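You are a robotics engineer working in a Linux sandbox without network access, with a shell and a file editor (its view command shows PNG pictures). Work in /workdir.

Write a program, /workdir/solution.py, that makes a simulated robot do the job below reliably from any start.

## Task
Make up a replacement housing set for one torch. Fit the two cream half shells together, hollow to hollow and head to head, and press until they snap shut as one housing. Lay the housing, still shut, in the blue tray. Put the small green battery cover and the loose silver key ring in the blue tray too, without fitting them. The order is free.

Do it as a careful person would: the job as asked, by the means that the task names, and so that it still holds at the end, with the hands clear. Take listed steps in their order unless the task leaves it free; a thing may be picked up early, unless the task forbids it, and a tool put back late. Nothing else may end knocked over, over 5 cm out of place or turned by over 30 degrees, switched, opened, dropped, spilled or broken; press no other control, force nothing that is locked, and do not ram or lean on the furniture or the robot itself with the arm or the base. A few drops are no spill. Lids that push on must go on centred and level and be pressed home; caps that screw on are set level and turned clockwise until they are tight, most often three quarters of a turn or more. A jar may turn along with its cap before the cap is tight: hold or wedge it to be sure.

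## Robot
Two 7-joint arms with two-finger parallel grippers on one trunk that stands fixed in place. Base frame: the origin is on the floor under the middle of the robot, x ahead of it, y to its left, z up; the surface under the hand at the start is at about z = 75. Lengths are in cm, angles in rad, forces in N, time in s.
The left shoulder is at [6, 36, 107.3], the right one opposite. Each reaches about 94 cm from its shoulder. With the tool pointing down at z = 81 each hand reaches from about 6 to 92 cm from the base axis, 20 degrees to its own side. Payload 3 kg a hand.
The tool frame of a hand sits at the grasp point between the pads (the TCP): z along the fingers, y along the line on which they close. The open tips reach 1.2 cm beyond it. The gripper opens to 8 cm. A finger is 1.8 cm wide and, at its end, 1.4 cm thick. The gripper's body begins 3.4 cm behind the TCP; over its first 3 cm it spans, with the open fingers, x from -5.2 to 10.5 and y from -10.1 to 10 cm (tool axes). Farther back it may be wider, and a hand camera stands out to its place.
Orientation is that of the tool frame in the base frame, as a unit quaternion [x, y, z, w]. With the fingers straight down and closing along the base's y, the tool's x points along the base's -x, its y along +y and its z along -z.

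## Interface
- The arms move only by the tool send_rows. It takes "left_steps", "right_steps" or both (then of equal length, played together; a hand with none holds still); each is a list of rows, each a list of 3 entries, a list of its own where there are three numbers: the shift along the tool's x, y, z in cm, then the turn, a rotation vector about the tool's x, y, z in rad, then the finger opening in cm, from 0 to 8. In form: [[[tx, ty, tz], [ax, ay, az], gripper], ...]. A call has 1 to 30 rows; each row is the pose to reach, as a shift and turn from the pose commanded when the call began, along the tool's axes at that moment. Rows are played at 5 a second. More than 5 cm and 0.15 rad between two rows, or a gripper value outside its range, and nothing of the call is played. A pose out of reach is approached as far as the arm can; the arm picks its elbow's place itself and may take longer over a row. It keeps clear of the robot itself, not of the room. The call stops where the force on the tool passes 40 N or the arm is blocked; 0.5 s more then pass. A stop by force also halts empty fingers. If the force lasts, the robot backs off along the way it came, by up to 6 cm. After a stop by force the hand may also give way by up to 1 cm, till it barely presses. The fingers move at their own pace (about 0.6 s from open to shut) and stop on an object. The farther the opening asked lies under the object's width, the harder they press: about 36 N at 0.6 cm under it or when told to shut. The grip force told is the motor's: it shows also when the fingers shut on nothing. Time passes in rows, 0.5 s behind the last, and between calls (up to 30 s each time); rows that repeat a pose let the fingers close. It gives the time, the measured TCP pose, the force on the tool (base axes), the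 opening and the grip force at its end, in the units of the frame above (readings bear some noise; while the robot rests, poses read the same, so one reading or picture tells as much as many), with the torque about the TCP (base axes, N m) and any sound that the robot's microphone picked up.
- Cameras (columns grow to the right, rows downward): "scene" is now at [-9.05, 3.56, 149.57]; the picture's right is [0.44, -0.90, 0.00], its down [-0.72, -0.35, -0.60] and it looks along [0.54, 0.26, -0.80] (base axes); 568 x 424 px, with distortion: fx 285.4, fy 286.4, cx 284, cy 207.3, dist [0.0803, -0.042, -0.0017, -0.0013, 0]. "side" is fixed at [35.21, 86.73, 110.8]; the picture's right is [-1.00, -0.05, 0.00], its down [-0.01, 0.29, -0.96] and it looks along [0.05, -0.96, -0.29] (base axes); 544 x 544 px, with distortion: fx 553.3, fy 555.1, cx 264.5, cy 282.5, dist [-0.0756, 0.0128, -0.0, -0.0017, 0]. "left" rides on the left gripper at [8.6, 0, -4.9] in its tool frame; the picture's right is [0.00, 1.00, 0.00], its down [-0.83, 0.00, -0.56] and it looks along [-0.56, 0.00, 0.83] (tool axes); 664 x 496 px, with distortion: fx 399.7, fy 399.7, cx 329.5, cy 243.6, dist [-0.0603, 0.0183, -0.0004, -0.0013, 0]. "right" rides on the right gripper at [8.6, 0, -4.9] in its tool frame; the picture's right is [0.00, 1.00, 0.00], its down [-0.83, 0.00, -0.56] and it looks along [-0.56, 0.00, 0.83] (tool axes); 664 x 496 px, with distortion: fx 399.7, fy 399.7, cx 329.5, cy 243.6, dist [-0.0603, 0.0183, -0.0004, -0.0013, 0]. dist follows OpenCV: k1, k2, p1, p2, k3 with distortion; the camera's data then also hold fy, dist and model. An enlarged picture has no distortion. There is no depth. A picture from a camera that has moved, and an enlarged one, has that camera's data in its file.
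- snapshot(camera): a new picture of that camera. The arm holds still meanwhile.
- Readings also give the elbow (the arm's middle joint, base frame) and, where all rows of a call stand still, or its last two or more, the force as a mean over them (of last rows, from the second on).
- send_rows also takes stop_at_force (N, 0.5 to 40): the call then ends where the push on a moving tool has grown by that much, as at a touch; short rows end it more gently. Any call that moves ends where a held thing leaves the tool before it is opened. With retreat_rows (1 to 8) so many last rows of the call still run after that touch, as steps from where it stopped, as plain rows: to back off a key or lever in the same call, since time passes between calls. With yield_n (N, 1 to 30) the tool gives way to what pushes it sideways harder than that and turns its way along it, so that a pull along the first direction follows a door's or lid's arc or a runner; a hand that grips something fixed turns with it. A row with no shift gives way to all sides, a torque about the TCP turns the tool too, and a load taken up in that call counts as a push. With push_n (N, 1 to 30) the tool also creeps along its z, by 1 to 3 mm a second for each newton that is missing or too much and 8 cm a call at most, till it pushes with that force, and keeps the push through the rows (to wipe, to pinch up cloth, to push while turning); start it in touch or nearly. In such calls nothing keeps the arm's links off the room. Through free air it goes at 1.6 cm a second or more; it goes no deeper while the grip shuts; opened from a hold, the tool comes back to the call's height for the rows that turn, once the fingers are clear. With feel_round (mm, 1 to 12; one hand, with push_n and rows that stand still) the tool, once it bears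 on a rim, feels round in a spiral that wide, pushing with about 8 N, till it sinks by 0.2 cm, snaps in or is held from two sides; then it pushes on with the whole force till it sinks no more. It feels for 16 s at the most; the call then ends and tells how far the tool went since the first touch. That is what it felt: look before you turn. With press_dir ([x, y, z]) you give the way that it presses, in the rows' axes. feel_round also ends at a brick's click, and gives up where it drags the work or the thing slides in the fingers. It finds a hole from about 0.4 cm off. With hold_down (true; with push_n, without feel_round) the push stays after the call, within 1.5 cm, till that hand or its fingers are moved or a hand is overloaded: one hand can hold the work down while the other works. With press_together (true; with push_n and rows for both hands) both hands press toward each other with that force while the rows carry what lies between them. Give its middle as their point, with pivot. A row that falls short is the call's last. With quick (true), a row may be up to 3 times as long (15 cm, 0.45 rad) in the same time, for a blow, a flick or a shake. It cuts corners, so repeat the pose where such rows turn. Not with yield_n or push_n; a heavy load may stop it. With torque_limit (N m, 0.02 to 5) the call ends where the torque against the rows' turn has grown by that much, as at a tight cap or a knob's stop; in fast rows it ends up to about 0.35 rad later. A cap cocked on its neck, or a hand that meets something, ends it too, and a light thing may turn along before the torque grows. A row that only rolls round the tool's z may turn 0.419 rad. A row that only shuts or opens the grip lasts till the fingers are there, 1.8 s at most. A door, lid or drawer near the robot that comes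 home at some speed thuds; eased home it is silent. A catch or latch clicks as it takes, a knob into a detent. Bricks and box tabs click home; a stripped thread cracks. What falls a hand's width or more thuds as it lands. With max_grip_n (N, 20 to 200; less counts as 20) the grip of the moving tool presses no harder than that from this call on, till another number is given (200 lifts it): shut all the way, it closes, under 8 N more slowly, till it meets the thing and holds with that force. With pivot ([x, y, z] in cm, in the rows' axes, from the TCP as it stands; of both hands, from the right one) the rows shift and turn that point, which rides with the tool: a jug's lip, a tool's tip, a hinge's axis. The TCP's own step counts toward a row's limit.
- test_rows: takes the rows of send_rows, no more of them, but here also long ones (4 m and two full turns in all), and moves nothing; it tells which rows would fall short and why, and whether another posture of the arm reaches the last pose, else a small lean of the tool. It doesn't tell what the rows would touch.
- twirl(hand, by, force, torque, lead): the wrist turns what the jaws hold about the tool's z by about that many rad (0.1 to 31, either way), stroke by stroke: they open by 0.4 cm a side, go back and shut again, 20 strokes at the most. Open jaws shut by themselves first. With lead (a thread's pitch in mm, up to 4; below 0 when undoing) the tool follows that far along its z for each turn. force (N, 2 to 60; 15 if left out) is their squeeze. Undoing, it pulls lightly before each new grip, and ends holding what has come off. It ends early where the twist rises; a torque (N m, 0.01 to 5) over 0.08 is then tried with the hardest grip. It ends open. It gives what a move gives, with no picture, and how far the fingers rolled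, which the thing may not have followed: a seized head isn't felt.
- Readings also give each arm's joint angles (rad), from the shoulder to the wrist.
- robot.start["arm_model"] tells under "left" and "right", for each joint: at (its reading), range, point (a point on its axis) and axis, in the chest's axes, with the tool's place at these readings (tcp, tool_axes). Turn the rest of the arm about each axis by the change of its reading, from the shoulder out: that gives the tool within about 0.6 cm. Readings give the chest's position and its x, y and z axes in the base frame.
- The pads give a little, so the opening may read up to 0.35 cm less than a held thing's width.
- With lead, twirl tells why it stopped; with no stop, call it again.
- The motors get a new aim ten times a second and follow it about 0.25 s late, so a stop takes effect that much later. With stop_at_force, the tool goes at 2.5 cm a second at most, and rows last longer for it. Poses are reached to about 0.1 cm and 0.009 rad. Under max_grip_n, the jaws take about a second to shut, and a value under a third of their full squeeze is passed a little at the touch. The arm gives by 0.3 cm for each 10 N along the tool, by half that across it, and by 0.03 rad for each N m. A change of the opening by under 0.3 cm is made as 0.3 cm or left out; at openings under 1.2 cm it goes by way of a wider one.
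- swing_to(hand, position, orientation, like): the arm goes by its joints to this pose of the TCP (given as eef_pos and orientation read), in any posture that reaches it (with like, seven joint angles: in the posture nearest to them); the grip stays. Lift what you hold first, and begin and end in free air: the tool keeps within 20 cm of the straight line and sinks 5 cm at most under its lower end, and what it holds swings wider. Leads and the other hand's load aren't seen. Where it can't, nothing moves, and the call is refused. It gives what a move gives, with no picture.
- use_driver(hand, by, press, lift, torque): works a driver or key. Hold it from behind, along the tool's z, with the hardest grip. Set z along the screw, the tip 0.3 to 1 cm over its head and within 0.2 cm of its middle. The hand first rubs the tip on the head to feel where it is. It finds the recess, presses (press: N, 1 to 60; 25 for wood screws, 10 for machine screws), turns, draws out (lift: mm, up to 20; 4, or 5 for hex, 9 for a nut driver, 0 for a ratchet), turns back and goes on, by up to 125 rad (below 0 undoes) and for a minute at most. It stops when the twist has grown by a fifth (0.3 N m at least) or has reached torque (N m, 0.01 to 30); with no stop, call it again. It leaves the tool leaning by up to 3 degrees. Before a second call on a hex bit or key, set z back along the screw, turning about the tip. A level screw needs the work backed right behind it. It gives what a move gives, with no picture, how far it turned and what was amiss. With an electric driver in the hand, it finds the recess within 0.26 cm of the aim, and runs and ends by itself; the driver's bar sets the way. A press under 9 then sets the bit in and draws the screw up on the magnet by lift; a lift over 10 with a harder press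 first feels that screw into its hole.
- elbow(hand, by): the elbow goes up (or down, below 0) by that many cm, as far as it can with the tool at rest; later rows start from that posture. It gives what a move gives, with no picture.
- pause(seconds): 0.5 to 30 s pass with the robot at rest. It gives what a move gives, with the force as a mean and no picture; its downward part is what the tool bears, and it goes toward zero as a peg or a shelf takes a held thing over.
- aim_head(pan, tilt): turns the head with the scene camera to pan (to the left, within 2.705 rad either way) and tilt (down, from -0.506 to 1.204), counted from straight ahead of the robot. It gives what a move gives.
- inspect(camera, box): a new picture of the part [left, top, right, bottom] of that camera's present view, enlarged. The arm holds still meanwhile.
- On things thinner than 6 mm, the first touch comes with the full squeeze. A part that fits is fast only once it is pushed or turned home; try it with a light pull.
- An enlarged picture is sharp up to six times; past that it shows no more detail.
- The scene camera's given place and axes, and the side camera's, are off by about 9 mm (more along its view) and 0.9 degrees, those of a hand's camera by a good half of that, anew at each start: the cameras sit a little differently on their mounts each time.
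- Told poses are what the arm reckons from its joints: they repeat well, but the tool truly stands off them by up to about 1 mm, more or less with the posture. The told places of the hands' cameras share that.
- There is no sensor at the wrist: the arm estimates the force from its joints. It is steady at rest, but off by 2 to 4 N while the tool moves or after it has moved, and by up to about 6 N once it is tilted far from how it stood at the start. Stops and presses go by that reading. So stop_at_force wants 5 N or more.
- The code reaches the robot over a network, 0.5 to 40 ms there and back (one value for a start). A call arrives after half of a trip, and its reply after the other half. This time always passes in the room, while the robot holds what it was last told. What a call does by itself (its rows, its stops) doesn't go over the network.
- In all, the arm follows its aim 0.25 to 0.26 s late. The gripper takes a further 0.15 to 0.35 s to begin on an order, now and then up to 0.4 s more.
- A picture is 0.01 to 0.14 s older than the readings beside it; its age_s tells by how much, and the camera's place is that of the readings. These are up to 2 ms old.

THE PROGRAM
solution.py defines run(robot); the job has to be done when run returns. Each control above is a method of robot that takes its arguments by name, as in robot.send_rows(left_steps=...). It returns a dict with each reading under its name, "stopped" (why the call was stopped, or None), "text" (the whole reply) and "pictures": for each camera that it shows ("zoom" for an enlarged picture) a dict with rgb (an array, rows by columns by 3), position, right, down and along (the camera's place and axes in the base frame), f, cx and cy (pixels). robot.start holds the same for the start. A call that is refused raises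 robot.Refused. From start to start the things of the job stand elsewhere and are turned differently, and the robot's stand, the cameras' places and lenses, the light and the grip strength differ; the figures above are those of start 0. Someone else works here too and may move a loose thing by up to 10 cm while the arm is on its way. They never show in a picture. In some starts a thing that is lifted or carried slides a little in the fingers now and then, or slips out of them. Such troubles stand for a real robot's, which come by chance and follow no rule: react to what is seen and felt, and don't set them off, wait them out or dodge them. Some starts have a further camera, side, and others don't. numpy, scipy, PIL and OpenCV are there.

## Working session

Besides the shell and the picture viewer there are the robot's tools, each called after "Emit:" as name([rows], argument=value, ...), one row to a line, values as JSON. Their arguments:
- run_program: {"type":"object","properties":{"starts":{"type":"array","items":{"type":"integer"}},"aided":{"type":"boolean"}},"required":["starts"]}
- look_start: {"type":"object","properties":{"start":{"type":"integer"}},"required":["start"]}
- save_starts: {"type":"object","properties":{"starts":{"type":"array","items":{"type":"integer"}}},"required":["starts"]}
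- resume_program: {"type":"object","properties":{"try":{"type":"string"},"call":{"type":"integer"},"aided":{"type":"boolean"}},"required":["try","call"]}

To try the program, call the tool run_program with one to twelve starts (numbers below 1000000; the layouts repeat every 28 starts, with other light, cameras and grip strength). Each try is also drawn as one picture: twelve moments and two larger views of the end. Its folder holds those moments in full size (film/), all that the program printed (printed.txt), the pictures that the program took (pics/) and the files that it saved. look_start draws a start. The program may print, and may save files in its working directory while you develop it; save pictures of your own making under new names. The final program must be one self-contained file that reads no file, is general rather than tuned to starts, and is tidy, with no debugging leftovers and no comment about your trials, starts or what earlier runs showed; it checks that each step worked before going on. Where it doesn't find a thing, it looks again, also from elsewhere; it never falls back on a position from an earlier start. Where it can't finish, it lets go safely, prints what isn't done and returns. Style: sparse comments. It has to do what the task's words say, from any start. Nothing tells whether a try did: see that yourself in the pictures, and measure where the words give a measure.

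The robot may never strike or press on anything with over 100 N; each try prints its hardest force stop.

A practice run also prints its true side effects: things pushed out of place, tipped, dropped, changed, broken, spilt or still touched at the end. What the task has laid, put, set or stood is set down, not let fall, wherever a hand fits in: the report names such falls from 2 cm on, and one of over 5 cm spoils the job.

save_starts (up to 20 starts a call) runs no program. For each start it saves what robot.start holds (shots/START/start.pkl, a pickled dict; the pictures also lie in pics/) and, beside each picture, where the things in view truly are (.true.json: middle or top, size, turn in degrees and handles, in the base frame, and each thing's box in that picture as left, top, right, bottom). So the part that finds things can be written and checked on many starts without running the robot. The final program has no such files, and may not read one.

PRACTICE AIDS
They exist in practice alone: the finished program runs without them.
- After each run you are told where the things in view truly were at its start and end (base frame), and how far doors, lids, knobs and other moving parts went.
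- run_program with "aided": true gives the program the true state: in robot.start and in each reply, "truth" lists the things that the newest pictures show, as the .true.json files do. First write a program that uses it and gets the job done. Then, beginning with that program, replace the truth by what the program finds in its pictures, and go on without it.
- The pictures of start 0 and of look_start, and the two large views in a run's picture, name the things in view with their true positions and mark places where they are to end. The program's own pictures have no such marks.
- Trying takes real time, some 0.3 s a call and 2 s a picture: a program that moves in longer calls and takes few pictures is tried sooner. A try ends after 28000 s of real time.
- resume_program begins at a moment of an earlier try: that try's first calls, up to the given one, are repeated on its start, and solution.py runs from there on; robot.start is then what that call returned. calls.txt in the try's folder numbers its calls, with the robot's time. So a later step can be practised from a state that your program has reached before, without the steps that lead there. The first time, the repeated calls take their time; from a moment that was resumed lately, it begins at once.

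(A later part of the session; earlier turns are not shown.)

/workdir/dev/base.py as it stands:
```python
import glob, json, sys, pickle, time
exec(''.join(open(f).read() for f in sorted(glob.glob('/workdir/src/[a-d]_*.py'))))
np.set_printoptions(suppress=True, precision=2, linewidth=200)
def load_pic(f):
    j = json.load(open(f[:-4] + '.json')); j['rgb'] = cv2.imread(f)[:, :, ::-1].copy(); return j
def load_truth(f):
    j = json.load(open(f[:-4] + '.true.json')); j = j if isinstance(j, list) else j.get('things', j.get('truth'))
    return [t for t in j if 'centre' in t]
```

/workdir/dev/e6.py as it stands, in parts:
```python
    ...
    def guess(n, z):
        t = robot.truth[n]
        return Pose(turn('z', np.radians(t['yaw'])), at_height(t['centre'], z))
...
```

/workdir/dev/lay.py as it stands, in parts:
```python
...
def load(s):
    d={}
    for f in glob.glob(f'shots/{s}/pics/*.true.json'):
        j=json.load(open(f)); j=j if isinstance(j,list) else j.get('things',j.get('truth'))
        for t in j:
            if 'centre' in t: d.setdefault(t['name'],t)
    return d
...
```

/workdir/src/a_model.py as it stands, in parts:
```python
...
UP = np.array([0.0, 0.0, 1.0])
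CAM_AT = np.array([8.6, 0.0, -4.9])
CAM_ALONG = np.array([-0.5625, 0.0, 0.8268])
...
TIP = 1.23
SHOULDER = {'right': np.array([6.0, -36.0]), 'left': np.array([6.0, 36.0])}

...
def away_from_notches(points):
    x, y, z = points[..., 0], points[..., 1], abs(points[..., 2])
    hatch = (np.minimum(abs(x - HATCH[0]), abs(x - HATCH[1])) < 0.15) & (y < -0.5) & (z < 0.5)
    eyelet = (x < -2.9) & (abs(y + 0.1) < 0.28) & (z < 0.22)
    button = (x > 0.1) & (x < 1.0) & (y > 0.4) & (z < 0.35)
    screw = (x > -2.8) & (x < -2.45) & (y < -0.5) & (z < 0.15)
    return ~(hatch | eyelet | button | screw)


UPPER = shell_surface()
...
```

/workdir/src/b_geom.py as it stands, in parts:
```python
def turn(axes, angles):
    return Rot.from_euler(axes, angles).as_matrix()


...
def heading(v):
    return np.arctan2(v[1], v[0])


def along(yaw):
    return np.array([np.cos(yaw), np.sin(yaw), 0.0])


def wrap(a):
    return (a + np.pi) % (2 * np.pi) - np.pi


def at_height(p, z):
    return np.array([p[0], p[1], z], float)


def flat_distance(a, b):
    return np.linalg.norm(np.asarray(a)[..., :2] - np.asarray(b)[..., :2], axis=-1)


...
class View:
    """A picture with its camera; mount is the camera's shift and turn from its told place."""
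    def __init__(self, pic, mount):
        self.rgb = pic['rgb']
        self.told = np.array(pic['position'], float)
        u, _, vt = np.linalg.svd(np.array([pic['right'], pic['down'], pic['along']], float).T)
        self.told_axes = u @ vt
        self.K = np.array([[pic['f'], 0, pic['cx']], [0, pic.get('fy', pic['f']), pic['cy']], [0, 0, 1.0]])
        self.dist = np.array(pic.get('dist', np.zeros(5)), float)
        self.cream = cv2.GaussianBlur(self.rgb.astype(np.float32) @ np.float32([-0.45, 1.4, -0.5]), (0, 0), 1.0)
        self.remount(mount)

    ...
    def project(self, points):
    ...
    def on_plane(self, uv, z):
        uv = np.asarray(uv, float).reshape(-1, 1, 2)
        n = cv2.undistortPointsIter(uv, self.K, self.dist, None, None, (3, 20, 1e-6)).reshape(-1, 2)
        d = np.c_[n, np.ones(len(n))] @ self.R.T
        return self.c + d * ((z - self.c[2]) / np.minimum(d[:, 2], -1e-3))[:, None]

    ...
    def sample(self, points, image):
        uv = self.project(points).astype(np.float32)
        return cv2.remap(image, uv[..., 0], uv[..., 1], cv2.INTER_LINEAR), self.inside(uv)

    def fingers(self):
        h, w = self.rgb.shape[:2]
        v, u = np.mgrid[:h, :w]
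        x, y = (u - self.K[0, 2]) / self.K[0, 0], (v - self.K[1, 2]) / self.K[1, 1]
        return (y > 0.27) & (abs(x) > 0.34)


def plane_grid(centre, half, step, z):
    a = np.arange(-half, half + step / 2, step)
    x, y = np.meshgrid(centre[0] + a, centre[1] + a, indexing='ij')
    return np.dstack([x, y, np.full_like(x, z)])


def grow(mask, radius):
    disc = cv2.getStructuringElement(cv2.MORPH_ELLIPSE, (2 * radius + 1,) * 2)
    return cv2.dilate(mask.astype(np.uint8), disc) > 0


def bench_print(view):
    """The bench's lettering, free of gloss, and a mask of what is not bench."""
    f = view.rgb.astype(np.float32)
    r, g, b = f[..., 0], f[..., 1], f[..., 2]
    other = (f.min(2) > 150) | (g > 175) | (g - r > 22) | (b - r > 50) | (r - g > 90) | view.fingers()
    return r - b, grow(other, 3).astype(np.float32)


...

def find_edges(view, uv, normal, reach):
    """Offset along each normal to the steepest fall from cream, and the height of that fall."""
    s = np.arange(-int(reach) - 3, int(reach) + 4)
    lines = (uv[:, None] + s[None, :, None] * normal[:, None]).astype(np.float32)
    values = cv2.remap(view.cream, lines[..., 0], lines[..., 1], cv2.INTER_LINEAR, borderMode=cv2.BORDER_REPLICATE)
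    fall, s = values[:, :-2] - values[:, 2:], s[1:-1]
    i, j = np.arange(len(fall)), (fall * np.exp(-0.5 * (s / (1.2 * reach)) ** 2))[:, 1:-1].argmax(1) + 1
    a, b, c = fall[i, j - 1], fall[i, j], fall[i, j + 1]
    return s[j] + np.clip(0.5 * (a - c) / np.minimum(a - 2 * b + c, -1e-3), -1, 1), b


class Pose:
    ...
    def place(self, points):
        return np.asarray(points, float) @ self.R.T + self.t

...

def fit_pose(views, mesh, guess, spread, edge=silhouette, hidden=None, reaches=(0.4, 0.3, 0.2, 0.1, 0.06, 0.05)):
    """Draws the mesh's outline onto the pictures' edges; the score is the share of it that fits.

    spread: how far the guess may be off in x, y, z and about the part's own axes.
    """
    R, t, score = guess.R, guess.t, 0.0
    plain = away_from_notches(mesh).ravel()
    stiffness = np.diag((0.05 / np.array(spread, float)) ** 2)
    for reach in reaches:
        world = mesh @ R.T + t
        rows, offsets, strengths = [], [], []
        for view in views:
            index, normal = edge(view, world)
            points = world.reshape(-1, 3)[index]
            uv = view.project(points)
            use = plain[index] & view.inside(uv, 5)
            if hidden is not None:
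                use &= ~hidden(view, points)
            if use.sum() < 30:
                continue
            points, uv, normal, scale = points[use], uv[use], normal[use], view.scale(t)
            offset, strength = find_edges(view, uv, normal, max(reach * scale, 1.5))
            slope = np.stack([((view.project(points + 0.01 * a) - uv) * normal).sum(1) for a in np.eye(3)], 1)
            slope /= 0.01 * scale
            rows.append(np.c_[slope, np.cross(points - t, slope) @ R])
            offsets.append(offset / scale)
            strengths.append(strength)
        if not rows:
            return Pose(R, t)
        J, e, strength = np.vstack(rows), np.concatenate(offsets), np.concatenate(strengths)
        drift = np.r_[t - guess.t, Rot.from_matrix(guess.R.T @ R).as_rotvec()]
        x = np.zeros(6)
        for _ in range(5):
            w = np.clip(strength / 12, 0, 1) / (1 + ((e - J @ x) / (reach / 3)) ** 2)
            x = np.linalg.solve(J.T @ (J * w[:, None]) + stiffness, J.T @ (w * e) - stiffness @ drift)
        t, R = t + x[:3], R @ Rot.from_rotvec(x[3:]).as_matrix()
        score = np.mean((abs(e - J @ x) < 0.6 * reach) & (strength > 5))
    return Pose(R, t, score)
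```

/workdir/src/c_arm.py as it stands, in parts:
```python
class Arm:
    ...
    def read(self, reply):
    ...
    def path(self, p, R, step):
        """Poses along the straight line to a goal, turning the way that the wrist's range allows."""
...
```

```bash
cd /workdir; python3 - <<'E'
import re
s=open('src/b_geom.py').read()
old=s[s.index("    def fingers(self):"):s.index("def plane_grid")]
new='''    def hide_hand(self, hand, gap, loaded):
        inner, wide = (0, 2.0) if loaded else (gap / 2 - 0.25, 1.3)
        tip = 2.8 if loaded else 1.5
        profile = [(inner, tip), (gap / 2 + 1.7, 1.5), (gap / 2 + 2.9, -2.0), (gap / 2 + 2.9, -3.4), (inner, -3.4)]
        for side in (-1, 1):
            corners = hand.place([(x, side * y, z) for x in (-wide, wide) for y, z in profile])
            cv2.fillConvexPoly(self.clear, cv2.convexHull(self.project(corners).astype(np.int32)), 0)

    def plan(self, z, step, centre=None, half=None):
        """The picture drawn onto a level plane: grid, colours, and where it was seen."""
        if centre is None:
            centre = self.on_plane(self.K[:2, 2], z)[0]
            half = min(0.9 * np.linalg.norm(centre - self.c), 40)
        grid = plane_grid(centre, half, step, z)
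        blur = 0.4 * step * self.scale(at_height(centre, z))
        rgb, seen = self.sample(grid, cv2.GaussianBlur(self.rgb.astype(np.float32), (0, 0), blur))
        steep = flat_distance(grid, self.c) < 1.8 * (self.c[2] - z)
        return grid, rgb, seen & steep & (self.sample(grid, self.clear)[0] > 0)


'''
s=s.replace(old,new)
s=s.replace("        self.cream = cv2.GaussianBlur(self.rgb.astype(np.float32) @ np.float32([-0.45, 1.4, -0.5]), (0, 0), 1.0)\n","        self.clear = np.ones(self.rgb.shape[:2], np.uint8)\n")
s=s.replace("| view.fingers()","| (view.clear == 0)")
s=s.replace('''def grow(mask, radius):
    disc = cv2.getStructuringElement(cv2.MORPH_ELLIPSE, (2 * radius + 1,) * 2)
    return cv2.dilate(mask.astype(np.uint8), disc) > 0
''','''def disc(radius):
    return cv2.getStructuringElement(cv2.MORPH_ELLIPSE, (2 * int(round(radius)) + 1,) * 2)


def grow(mask, radius):
    return cv2.dilate(mask.astype(np.uint8), disc(radius)) > 0
''')
s=s.replace('''def find_edges(view, uv, normal, reach):
    """Offset along each normal to the steepest fall from cream, and the height of that fall."""''','''def walls(view, mesh):
    """As silhouette, for a box given by the points along its foot and along its top."""
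    foot, top = mesh
    run = np.roll(top, -1, 0) - np.roll(top, 1, 0)
    outward = np.cross(run / np.linalg.norm(run, axis=1)[:, None], UP)
    index = np.arange(len(top)) + len(top) * (np.sum((view.c - top) * np.cross(run, top - foot), 1) < 0)
    points = mesh.reshape(-1, 3)[index]
    uv = view.project(points)
    tangent = view.project(points + 0.01 * run) - uv
    normal = np.c_[-tangent[:, 1], tangent[:, 0]] / (np.linalg.norm(tangent, axis=1)[:, None] + 1e-9)
    return index, normal * np.sign(np.sum(normal * (view.project(points + 0.01 * outward) - uv), 1))[:, None]


def find_edges(image, uv, normal, reach):
    """Offset along each normal to the image's steepest fall, and the height of that fall."""''')
s=s.replace("cv2.remap(view.cream, lines","cv2.remap(image, lines")
s=s.replace("def fit_pose(views, mesh, guess, spread, edge=silhouette, hidden=None, reaches=(0.4, 0.3, 0.2, 0.1, 0.06, 0.05)):",
"def fit_pose(view, mesh, guess, spread, edge=silhouette, hidden=None, tint=CREAM, reaches=FINE):")
old=s[s.index("    R, t, score = guess.R"):s.index("        drift = np.r_")]
new='''    R, t, score = guess.R, guess.t, 0.0
    image = cv2.GaussianBlur(view.rgb.astype(np.float32) @ np.float32(tint), (0, 0), 1.0)
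    plain = away_from_notches(mesh).ravel()
    stiffness = np.diag((0.05 / np.array(spread, float)) ** 2)
    for reach in reaches:
        world = mesh @ R.T + t
        index, normal = edge(view, world)
        points = world.reshape(-1, 3)[index]
        clear, inside = view.sample(points[None], view.clear)
        use = plain[index] & inside[0] & (clear[0] > 0)
        if hidden is not None:
            use &= ~hidden(points)
        if use.sum() < 20:
            return Pose(R, t)
        points, normal, scale = points[use], normal[use], view.scale(t)
        uv = view.project(points)
        e, strength = find_edges(image, uv, normal, max(reach * scale, 1.5))
        slope = np.stack([((view.project(points + 0.01 * a) - uv) * normal).sum(1) for a in np.eye(3)], 1)
        slope, e = slope / (0.01 * scale), e / scale
        J = np.c_[slope, np.cross(points - t, slope) @ R]
'''
s=s.replace(old,new)
open('src/b_geom.py','w').write(s)
s=open('src/a_model.py').read()
s=s.replace("SHOULDER = {","CREAM, BLUE = (-0.45, 1.4, -0.5), (-1.0, 0.0, 1.0)\nFINE = (0.4, 0.3, 0.2, 0.1, 0.06, 0.05)\nSHOULDER = {")
s=s.replace("    eyelet = (x < -2.9) & (abs(y + 0.1) < 0.28) & (z < 0.22)","    eyelet = (abs(x + 3.2) < 0.3) & (abs(y + 0.1) < 0.28) & (z < 0.22)")
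s+='''TRAY_OUTSIDE, TRAY_INSIDE, TRAY_HEIGHT, TRAY_FLOOR = np.array([7.5, 9.5]), np.array([6.6, 8.6]), 4.0, 0.3
RING_RADIUS = 1.17


def box_outline(half, z=0.0, count=12):
    s = np.linspace(-1, 1, count + 1)[:-1] + 1 / count
    one = np.ones(count)
    xy = np.vstack([np.c_[one, s], np.c_[-s, one], np.c_[-one, -s], np.c_[s, -one]]) * half
    return np.c_[xy, np.full(len(xy), z)]


TRAY = np.array([box_outline(TRAY_OUTSIDE - 0.3, 0.0, 30), box_outline(TRAY_OUTSIDE, TRAY_HEIGHT, 30)])
SHELL_OUTLINE = np.r_[UPPER[::-1, 0], UPPER[:, -1]]
HANDLE_HOLE = np.array([(-0.85 + np.cos(a), 0.8 + 0.3 * np.sin(a), 0) for a in np.arange(0, 6.2, 0.4)])
'''
open('src/a_model.py','w').write(s)
E
cat > src/d_find.py <<'E'


def peaks(score, least, apart):
    top = (score > least) & (score >= cv2.dilate(score, disc(apart)))
    found = []
    for cell in sorted(zip(*np.nonzero(top)), key=lambda cell: -score[cell]):
        if all(np.hypot(cell[0] - i, cell[1] - j) > apart for i, j in found):
            found.append(cell)
    return found


def match_shape(grid, member, outlines, band, yaws, least):
    """Poses at which a shape is filled with member and the band around it is free of it."""
    step = grid[1, 0, 0] - grid[0, 0, 0]
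    n = int((np.linalg.norm(outlines[0][:, :2], axis=1).max() + band) / step) + 1
    scores = []
    for yaw in yaws:
        shape = np.zeros((2 * n + 1,) * 2, np.uint8)
        corners = [(((o @ turn('z', yaw).T)[:, 1::-1] / step + n) * 16).astype(np.int32) for o in outlines]
        inside = cv2.fillPoly(shape, corners, 1, shift=4) > 0
        around = grow(inside, band / step) & ~inside
        kernel = inside / inside.sum() - around / around.sum()
        scores.append(cv2.filter2D(np.float32(member), -1, kernel, borderType=cv2.BORDER_CONSTANT))
    scores = np.array(scores)
    best = scores.max(0)
    return [Pose(turn('z', yaws[scores[:, i, j].argmax()]), grid[i, j], best[i, j])
            for i, j in peaks(best, least, 2.0 / step)]


def find_shells(view, bench):
    grid, rgb, seen = view.plan(bench + 0.7, 0.2)
    r, g, b = cv2.split(rgb)
    member = seen & (g > 105) & (r > 0.93 * g) & (r < 1.16 * g) & ((b < 0.9 * g) | (g > 240))
    found = match_shape(grid, member, [SHELL_OUTLINE, HANDLE_HOLE], 0.4, np.arange(36) * np.pi / 18, 0.4)
    for pose in found:
        shaded = (flat_distance(grid, pose.t) < 3.2) & seen & (g > 130) & (g < 245) & (r < 1.16 * g)
        pose.yellow = np.percentile((b / (g + 1))[shaded], 25) if shaded.any() else 1
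    return found


def find_covers(view, bench, **where):
    step = 0.04 if where else 0.12
    grid, rgb, seen = view.plan(bench + 0.3, step, **where)
    r, g, b = cv2.split(rgb)
    green = seen & (g > 80) & (r < 0.8 * g) & (b < 0.88 * g)
    count, labels, stats, _ = cv2.connectedComponentsWithStats(green.astype(np.uint8))
    found = []
    for k in 1 + np.flatnonzero(stats[1:, cv2.CC_STAT_AREA] * step ** 2 > 1.5):
        points = grid[labels == k]
        spread, axes = np.linalg.eigh(np.cov(points[:, :2].T))
        width, length = np.sqrt(12 * spread)
        if 2.8 < length < 4.3 and 0.5 < width < 2.0:
            found.append(Pose(turn('z', heading(axes[:, 1])), at_height(points.mean(0), bench), 1 - abs(length - 3.5)))
    return found


def find_rings(view, bench, **where):
    """Silver rings, with x along the chain; rings beside a white torch are marked as attached."""
    step = 0.04 if where else 0.09
    grid, rgb, seen = view.plan(bench + 0.15, step, **where)
    white = cv2.GaussianBlur(np.where(seen, rgb.min(2), 0), (0, 0), 0.06 / step)
    padded, n = np.pad(white, 50), len(white)

    def at(radius, a):
        i, j = np.round(50 + radius / step * along(a)[:2]).astype(int)
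        return padded[i:i + n, j:j + n]

    ridges = [at(RING_RADIUS, a) - np.maximum(at(RING_RADIUS - 0.36, a), at(RING_RADIUS + 0.36, a))
              for a in np.arange(24) * np.pi / 12]
    score = sum(np.clip(ridge / 30, -0.5, 1) for ridge in ridges) / 24
    bulk = cv2.morphologyEx(white, cv2.MORPH_OPEN, disc(0.8 / step))
    torches = grid[(bulk > 130) & (bulk - cv2.erode(np.where(seen, bulk, 255), disc(0.4 / step)) > 55)]
    found = []
    for cell in peaks(score, 0.4, 1.5 / step):
        near = flat_distance(grid, grid[cell])
        centre = np.average(grid[near < 0.25], axis=0, weights=np.maximum(score[near < 0.25] - 0.7 * score[cell], 0))
        beside = (near > 1.5) & (near < 2.3)
        d = grid[beside] - centre
        chain = np.sum(np.maximum(white - bulk - 25, 0)[beside] * np.exp(2j * np.arctan2(d[:, 1], d[:, 0])))
        ring = Pose(turn('z', np.angle(chain) / 2), at_height(centre, bench), score[cell])
        ring.torches = torches[flat_distance(torches, centre) < 4.0]
        ring.d = flat_distance(torches, centre).min() if len(torches) else 99
        ring.cover = seen[near < 4].sum() * step ** 2 / (16 * np.pi)
        found.append(ring)
    return found


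def fit_tray(view, guess):
    return fit_pose(view, TRAY, guess, [3, 3, 0.01, 0.001, 0.001, 0.3], walls, tint=BLUE, reaches=(1.5, 1, 0.6, 0.4))


def find_trays(view, bench):
    grid, rgb, seen = view.plan(bench + TRAY_HEIGHT, 0.4)
    r, g, b = cv2.split(rgb)
    member = np.where(seen, (b > 1.2 * g) & (b > r + 45), 0.4)
    found = match_shape(grid, member - 0.4, [box_outline(TRAY_OUTSIDE)], 1.5, np.arange(24) * np.pi / 24, 0.55)
    trays = [fit_tray(view, Pose(pose.R, at_height(pose.t, bench))) for pose in found[:1]]
    for tray, pose in zip(trays, found):
        tray.fit = tray.score
        tray.score *= pose.score
    return trays


def find_press(view, bench):
    grid, rgb, seen = view.plan(bench + 2, 0.5)
    r, g, b = cv2.split(rgb)
    teal = seen & (g > 1.25 * r + 5) & (b > 0.95 * g) & (b < 1.3 * g)
    return grid[cv2.morphologyEx(teal.astype(np.uint8), cv2.MORPH_OPEN, disc(2)) > 0]
E
cat > dev/t4.py <<'E'
exec(open('dev/base.py').read())
def hand_of(v):
    R = v.told_axes @ np.array([[0,1,0], np.cross(CAM_ALONG,[0,1,0]), CAM_ALONG])
    return Pose(R, v.told - R @ CAM_AT)
def mk(f, mount=np.zeros(6), gap=8, loaded=False):
    v = View(load_pic(f), mount); v.hide_hand(hand_of(v), gap, loaded); return v
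if __name__ == '__main__':
  sys.path.insert(0,'dev'); import lay
  tt=np.zeros(4)
  for s in range(0,28,2):
    T = lay.load(s); out=[]
    def near(p,names):
        d=[(flat_distance(p.t,T[n]['centre']),n) for n in names if n in T]; d=min(d)
        return (f"{d[1][:3]}~{d[0]:.1f}/{np.degrees(wrap(heading(p.R[:,0])-np.radians(T[d[1]]['yaw']))):.0f}" if d[0]<2 else 'X')
    for cam in ('right','left'):
        v = mk(glob.glob(f'shots/{s}/pics/*_{cam}.png')[0])
        t0=time.time(); out+=[f"S:{near(p,['lower shell','mating upper half'])} {p.score:.2f} y{p.yellow:.2f}" for p in find_shells(v,75)]
        t1=time.time(); out+=[f"C:{near(p,['battery cover'])} {p.score:.2f}" for p in find_covers(v,75)]
        t2=time.time(); out+=[f"R:{near(p,['key ring'])} {p.score:.2f} d{p.d:.1f}" for p in find_rings(v,75)]
        t3=time.time(); out+=[f"T:{near(p,['blue parts tray'])} {p.score:.2f} {p.fit:.2f}" for p in find_trays(v,75)]
        tt+=np.diff([t0,t1,t2,t3,time.time()])
    print(s,' | '.join(out))
  print(tt/28)
E
python3 dev/t4.py
```

```text
0 S:X 0.60 y0.91 | S:X 0.59 y0.91 | S:X 0.52 y0.90 | S:X 0.50 y0.91 | S:X 0.49 y0.90 | S:X 0.47 y0.91 | S:X 0.46 y0.83 | S:X 0.43 y0.88 | S:X 0.42 y0.90 | S:X 0.41 y0.88 | S:X 0.40 y0.90 | C:bat~0.4/1 0.98 | C:X 0.69 | R:X 1.00 d3.3 | R:key~0.4/132 0.96 d15.8 | R:X 0.94 d1.7 | R:X 0.73 d1.7 | R:X 0.48 d1.0 | R:X 0.42 d0.4 | S:X 0.59 y0.88 | S:X 0.44 y0.98 | S:X 0.44 y0.97
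2 S:X 0.67 y0.90 | S:X 0.66 y0.92 | S:X 0.60 y0.89 | S:X 0.55 y0.91 | S:X 0.55 y0.91 | S:X 0.52 y0.98 | S:X 0.48 y0.90 | S:X 0.44 y0.90 | S:X 0.43 y0.90 | S:X 0.43 y0.84 | S:X 0.41 y0.91 | S:X 0.41 y0.89 | C:bat~0.6/-0 0.70 | R:key~0.7/119 1.00 d4.8 | R:X 1.00 d3.2 | R:X 1.00 d1.6 | R:X 0.90 d1.9 | R:X 0.53 d2.7 | R:X 0.40 d6.3 | S:X 0.81 y0.87
4 S:mat~0.6/0 0.82 y0.75 | S:X 0.56 y0.87 | S:X 0.56 y0.87 | S:X 0.49 y0.86 | S:X 0.40 y0.88 | C:bat~0.4/-179 0.92 | R:key~0.3/136 1.00 d11.3 | R:X 1.00 d3.5 | R:X 0.88 d2.9 | R:X 0.62 d1.1 | R:X 0.55 d1.6 | R:X 0.52 d1.3 | S:X 0.65 y0.91 | S:X 0.62 y0.91 | S:X 0.59 y0.90 | S:X 0.55 y0.90 | S:X 0.49 y0.92 | R:X 0.44 d5.9
6 S:mat~0.3/0 0.81 y0.78 | S:X 0.54 y0.90 | S:X 0.48 y0.90 | S:X 0.44 y0.83 | S:X 0.44 y0.87 | S:X 0.43 y0.90 | C:bat~0.3/-1 0.97 | R:key~0.5/-46 1.00 d12.4 | R:X 0.96 d1.7 | R:X 0.78 d1.6 | R:X 0.61 d3.3 | R:X 0.54 d3.1 | S:X 0.73 y0.87
8 S:mat~0.3/0 0.81 y0.84 | C:bat~0.5/1 0.91 | C:X 0.99 | R:X 1.00 d3.2 | R:key~0.3/-60 0.99 d8.6 | R:X 0.69 d1.7 | R:X 0.68 d1.6 | S:X 0.51 y0.89 | S:X 0.49 y0.90 | S:X 0.44 y0.94 | S:X 0.43 y0.95 | S:X 0.43 y0.95 | S:X 0.43 y0.95
10 S:low~1.1/-4 0.66 y0.85 | C:bat~1.3/-179 0.88 | R:X 1.00 d3.7 | R:X 1.00 d3.2 | R:key~1.5/128 0.99 d20.3 | R:X 0.79 d0.8 | R:X 0.70 d1.1 | R:X 0.67 d2.3 | R:X 0.54 d4.4 | S:X 0.80 y0.86 | S:X 0.75 y0.82 | S:X 0.50 y0.89 | R:key~1.8/140 0.44 d17.3 | T:blu~0.4/180 0.71 0.92
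12 S:mat~0.5/0 0.83 y0.82 | S:X 0.55 y0.94 | S:X 0.46 y0.94 | C:bat~0.5/179 0.91 | R:key~0.4/-63 1.00 d15.5 | R:X 1.00 d3.5 | R:X 1.00 d3.1 | R:X 0.82 d1.5 | R:X 0.74 d1.2 | R:X 0.50 d3.6 | S:mat~1.1/0 0.64 y0.84 | S:X 0.49 y0.97 | S:X 0.46 y0.91 | S:X 0.44 y0.99
14 S:X 0.72 y0.98 | S:X 0.58 y0.91 | S:X 0.57 y0.91 | S:X 0.56 y0.91 | S:X 0.54 y0.91 | S:X 0.49 y0.90 | S:X 0.41 y0.83 | C:bat~0.6/-1 0.98 | R:X 1.00 d3.4 | R:X 1.00 d2.9 | R:key~0.6/131 0.96 d19.9 | R:X 0.86 d1.4 | R:X 0.80 d1.2 | R:X 0.50 d3.9 | R:X 0.41 d8.6 | S:mat~0.2/0 0.79 y0.81 | S:X 0.49 y0.93 | S:X 0.43 y0.97 | S:X 0.42 y1.00 | S:X 0.42 y0.87 | C:bat~0.3/1 0.92 | R:key~0.7/147 0.99 d8.2
16 S:X 0.57 y0.91 | S:X 0.54 y0.90 | S:X 0.52 y0.91 | S:X 0.49 y0.91 | S:X 0.49 y0.91 | S:X 0.45 y0.88 | C:bat~1.6/-179 0.86 | C:X 0.91 | R:key~1.1/-54 1.00 d11.5 | R:X 0.84 d1.7 | R:X 0.83 d1.7 | S:X 0.53 y0.93 | S:X 0.49 y0.87 | S:X 0.47 y0.92 | S:X 0.46 y0.93 | S:X 0.46 y0.87 | S:X 0.44 y0.93 | S:X 0.42 y0.94 | S:X 0.42 y0.86 | S:X 0.42 y0.94 | S:X 0.41 y0.94
18 S:X 0.60 y0.95 | S:X 0.58 y0.94 | S:X 0.53 y0.95 | S:X 0.50 y0.95 | S:X 0.48 y0.95 | S:X 0.47 y0.95 | S:X 0.46 y0.95 | S:X 0.45 y0.93 | S:X 0.42 y0.94 | C:bat~0.6/0 0.95 | C:X 0.74 | R:X 1.00 d3.4 | R:X 1.00 d2.9 | R:key~0.6/-58 1.00 d5.6 | R:X 0.78 d1.2 | R:X 0.71 d1.4 | S:low~1.3/-1 0.78 y0.77 | S:mat~1.0/0 0.73 y0.79
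20 S:low~0.3/-2 0.80 y0.79 | S:mat~0.1/0 0.77 y0.79 | C:bat~0.2/-2 0.79 | R:key~0.2/121 0.99 d2.9 | R:X 0.96 d3.6 | R:X 0.94 d3.2 | S:mat~0.1/0 0.74 y0.79 | S:X 0.48 y0.93 | S:X 0.47 y0.93 | S:X 0.45 y0.94 | S:X 0.44 y0.92 | S:X 0.44 y0.94 | S:X 0.42 y0.94 | S:X 0.42 y0.94 | S:X 0.41 y0.94 | C:bat~0.1/2 0.82 | R:key~0.3/135 0.99 d2.8 | T:blu~0.5/-180 0.53 0.91
22 S:X 0.57 y0.89 | S:X 0.55 y0.90 | S:X 0.50 y0.90 | S:X 0.48 y0.90 | S:X 0.47 y0.90 | S:X 0.46 y0.88 | S:X 0.46 y0.90 | S:X 0.43 y0.89 | S:X 0.42 y0.87 | S:X 0.40 y0.82 | C:bat~0.6/-179 0.98 | R:key~0.4/139 1.00 d12.0 | R:X 1.00 d3.2 | R:X 0.99 d1.7 | R:X 0.81 d1.9 | R:X 0.60 d3.1 | R:X 0.44 d2.2 | S:mat~0.9/0 0.77 y0.78 | S:X 0.67 y0.93 | S:X 0.51 y0.93 | S:X 0.48 y0.90 | S:X 0.47 y0.94 | S:X 0.43 y0.92 | S:X 0.42 y0.92 | S:X 0.42 y0.96 | S:X 0.42 y0.97 | S:X 0.40 y0.94 | T:blu~0.5/-180 0.51 0.76
24 S:mat~0.4/0 0.81 y0.78 | S:X 0.62 y0.91 | S:X 0.59 y0.90 | S:X 0.57 y0.91 | S:X 0.56 y0.89 | S:X 0.50 y0.90 | S:X 0.49 y0.99 | S:X 0.47 y0.90 | S:X 0.47 y0.97 | S:X 0.46 y0.97 | S:X 0.46 y0.82 | S:X 0.42 y0.91 | S:X 0.42 y0.98 | S:X 0.40 y0.81 | S:X 0.40 y0.83 | S:X 0.40 y0.93 | C:bat~0.2/-179 0.75 | R:key~0.3/-38 1.00 d11.5 | R:X 1.00 d3.5 | R:X 1.00 d3.0 | R:X 0.78 d1.2 | R:X 0.75 d1.4 | R:X 0.43 d0.6 | S:mat~0.7/0 0.73 y0.78 | S:X 0.46 y0.95 | S:X 0.45 y0.94 | S:X 0.44 y0.95 | S:X 0.42 y0.96 | S:X 0.41 y0.88
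26 C:bat~0.3/-179 0.92 | R:key~0.4/-54 1.00 d16.2 | R:X 1.00 d3.4 | R:X 0.76 d1.5 | R:X 0.51 d3.6 | R:X 0.42 d9.7 | S:mat~0.6/0 0.69 y0.84 | S:X 0.43 y1.01 | S:X 0.43 y1.00 | C:bat~0.4/179 0.88
[0.2 0.1 0.3 0. ]
```

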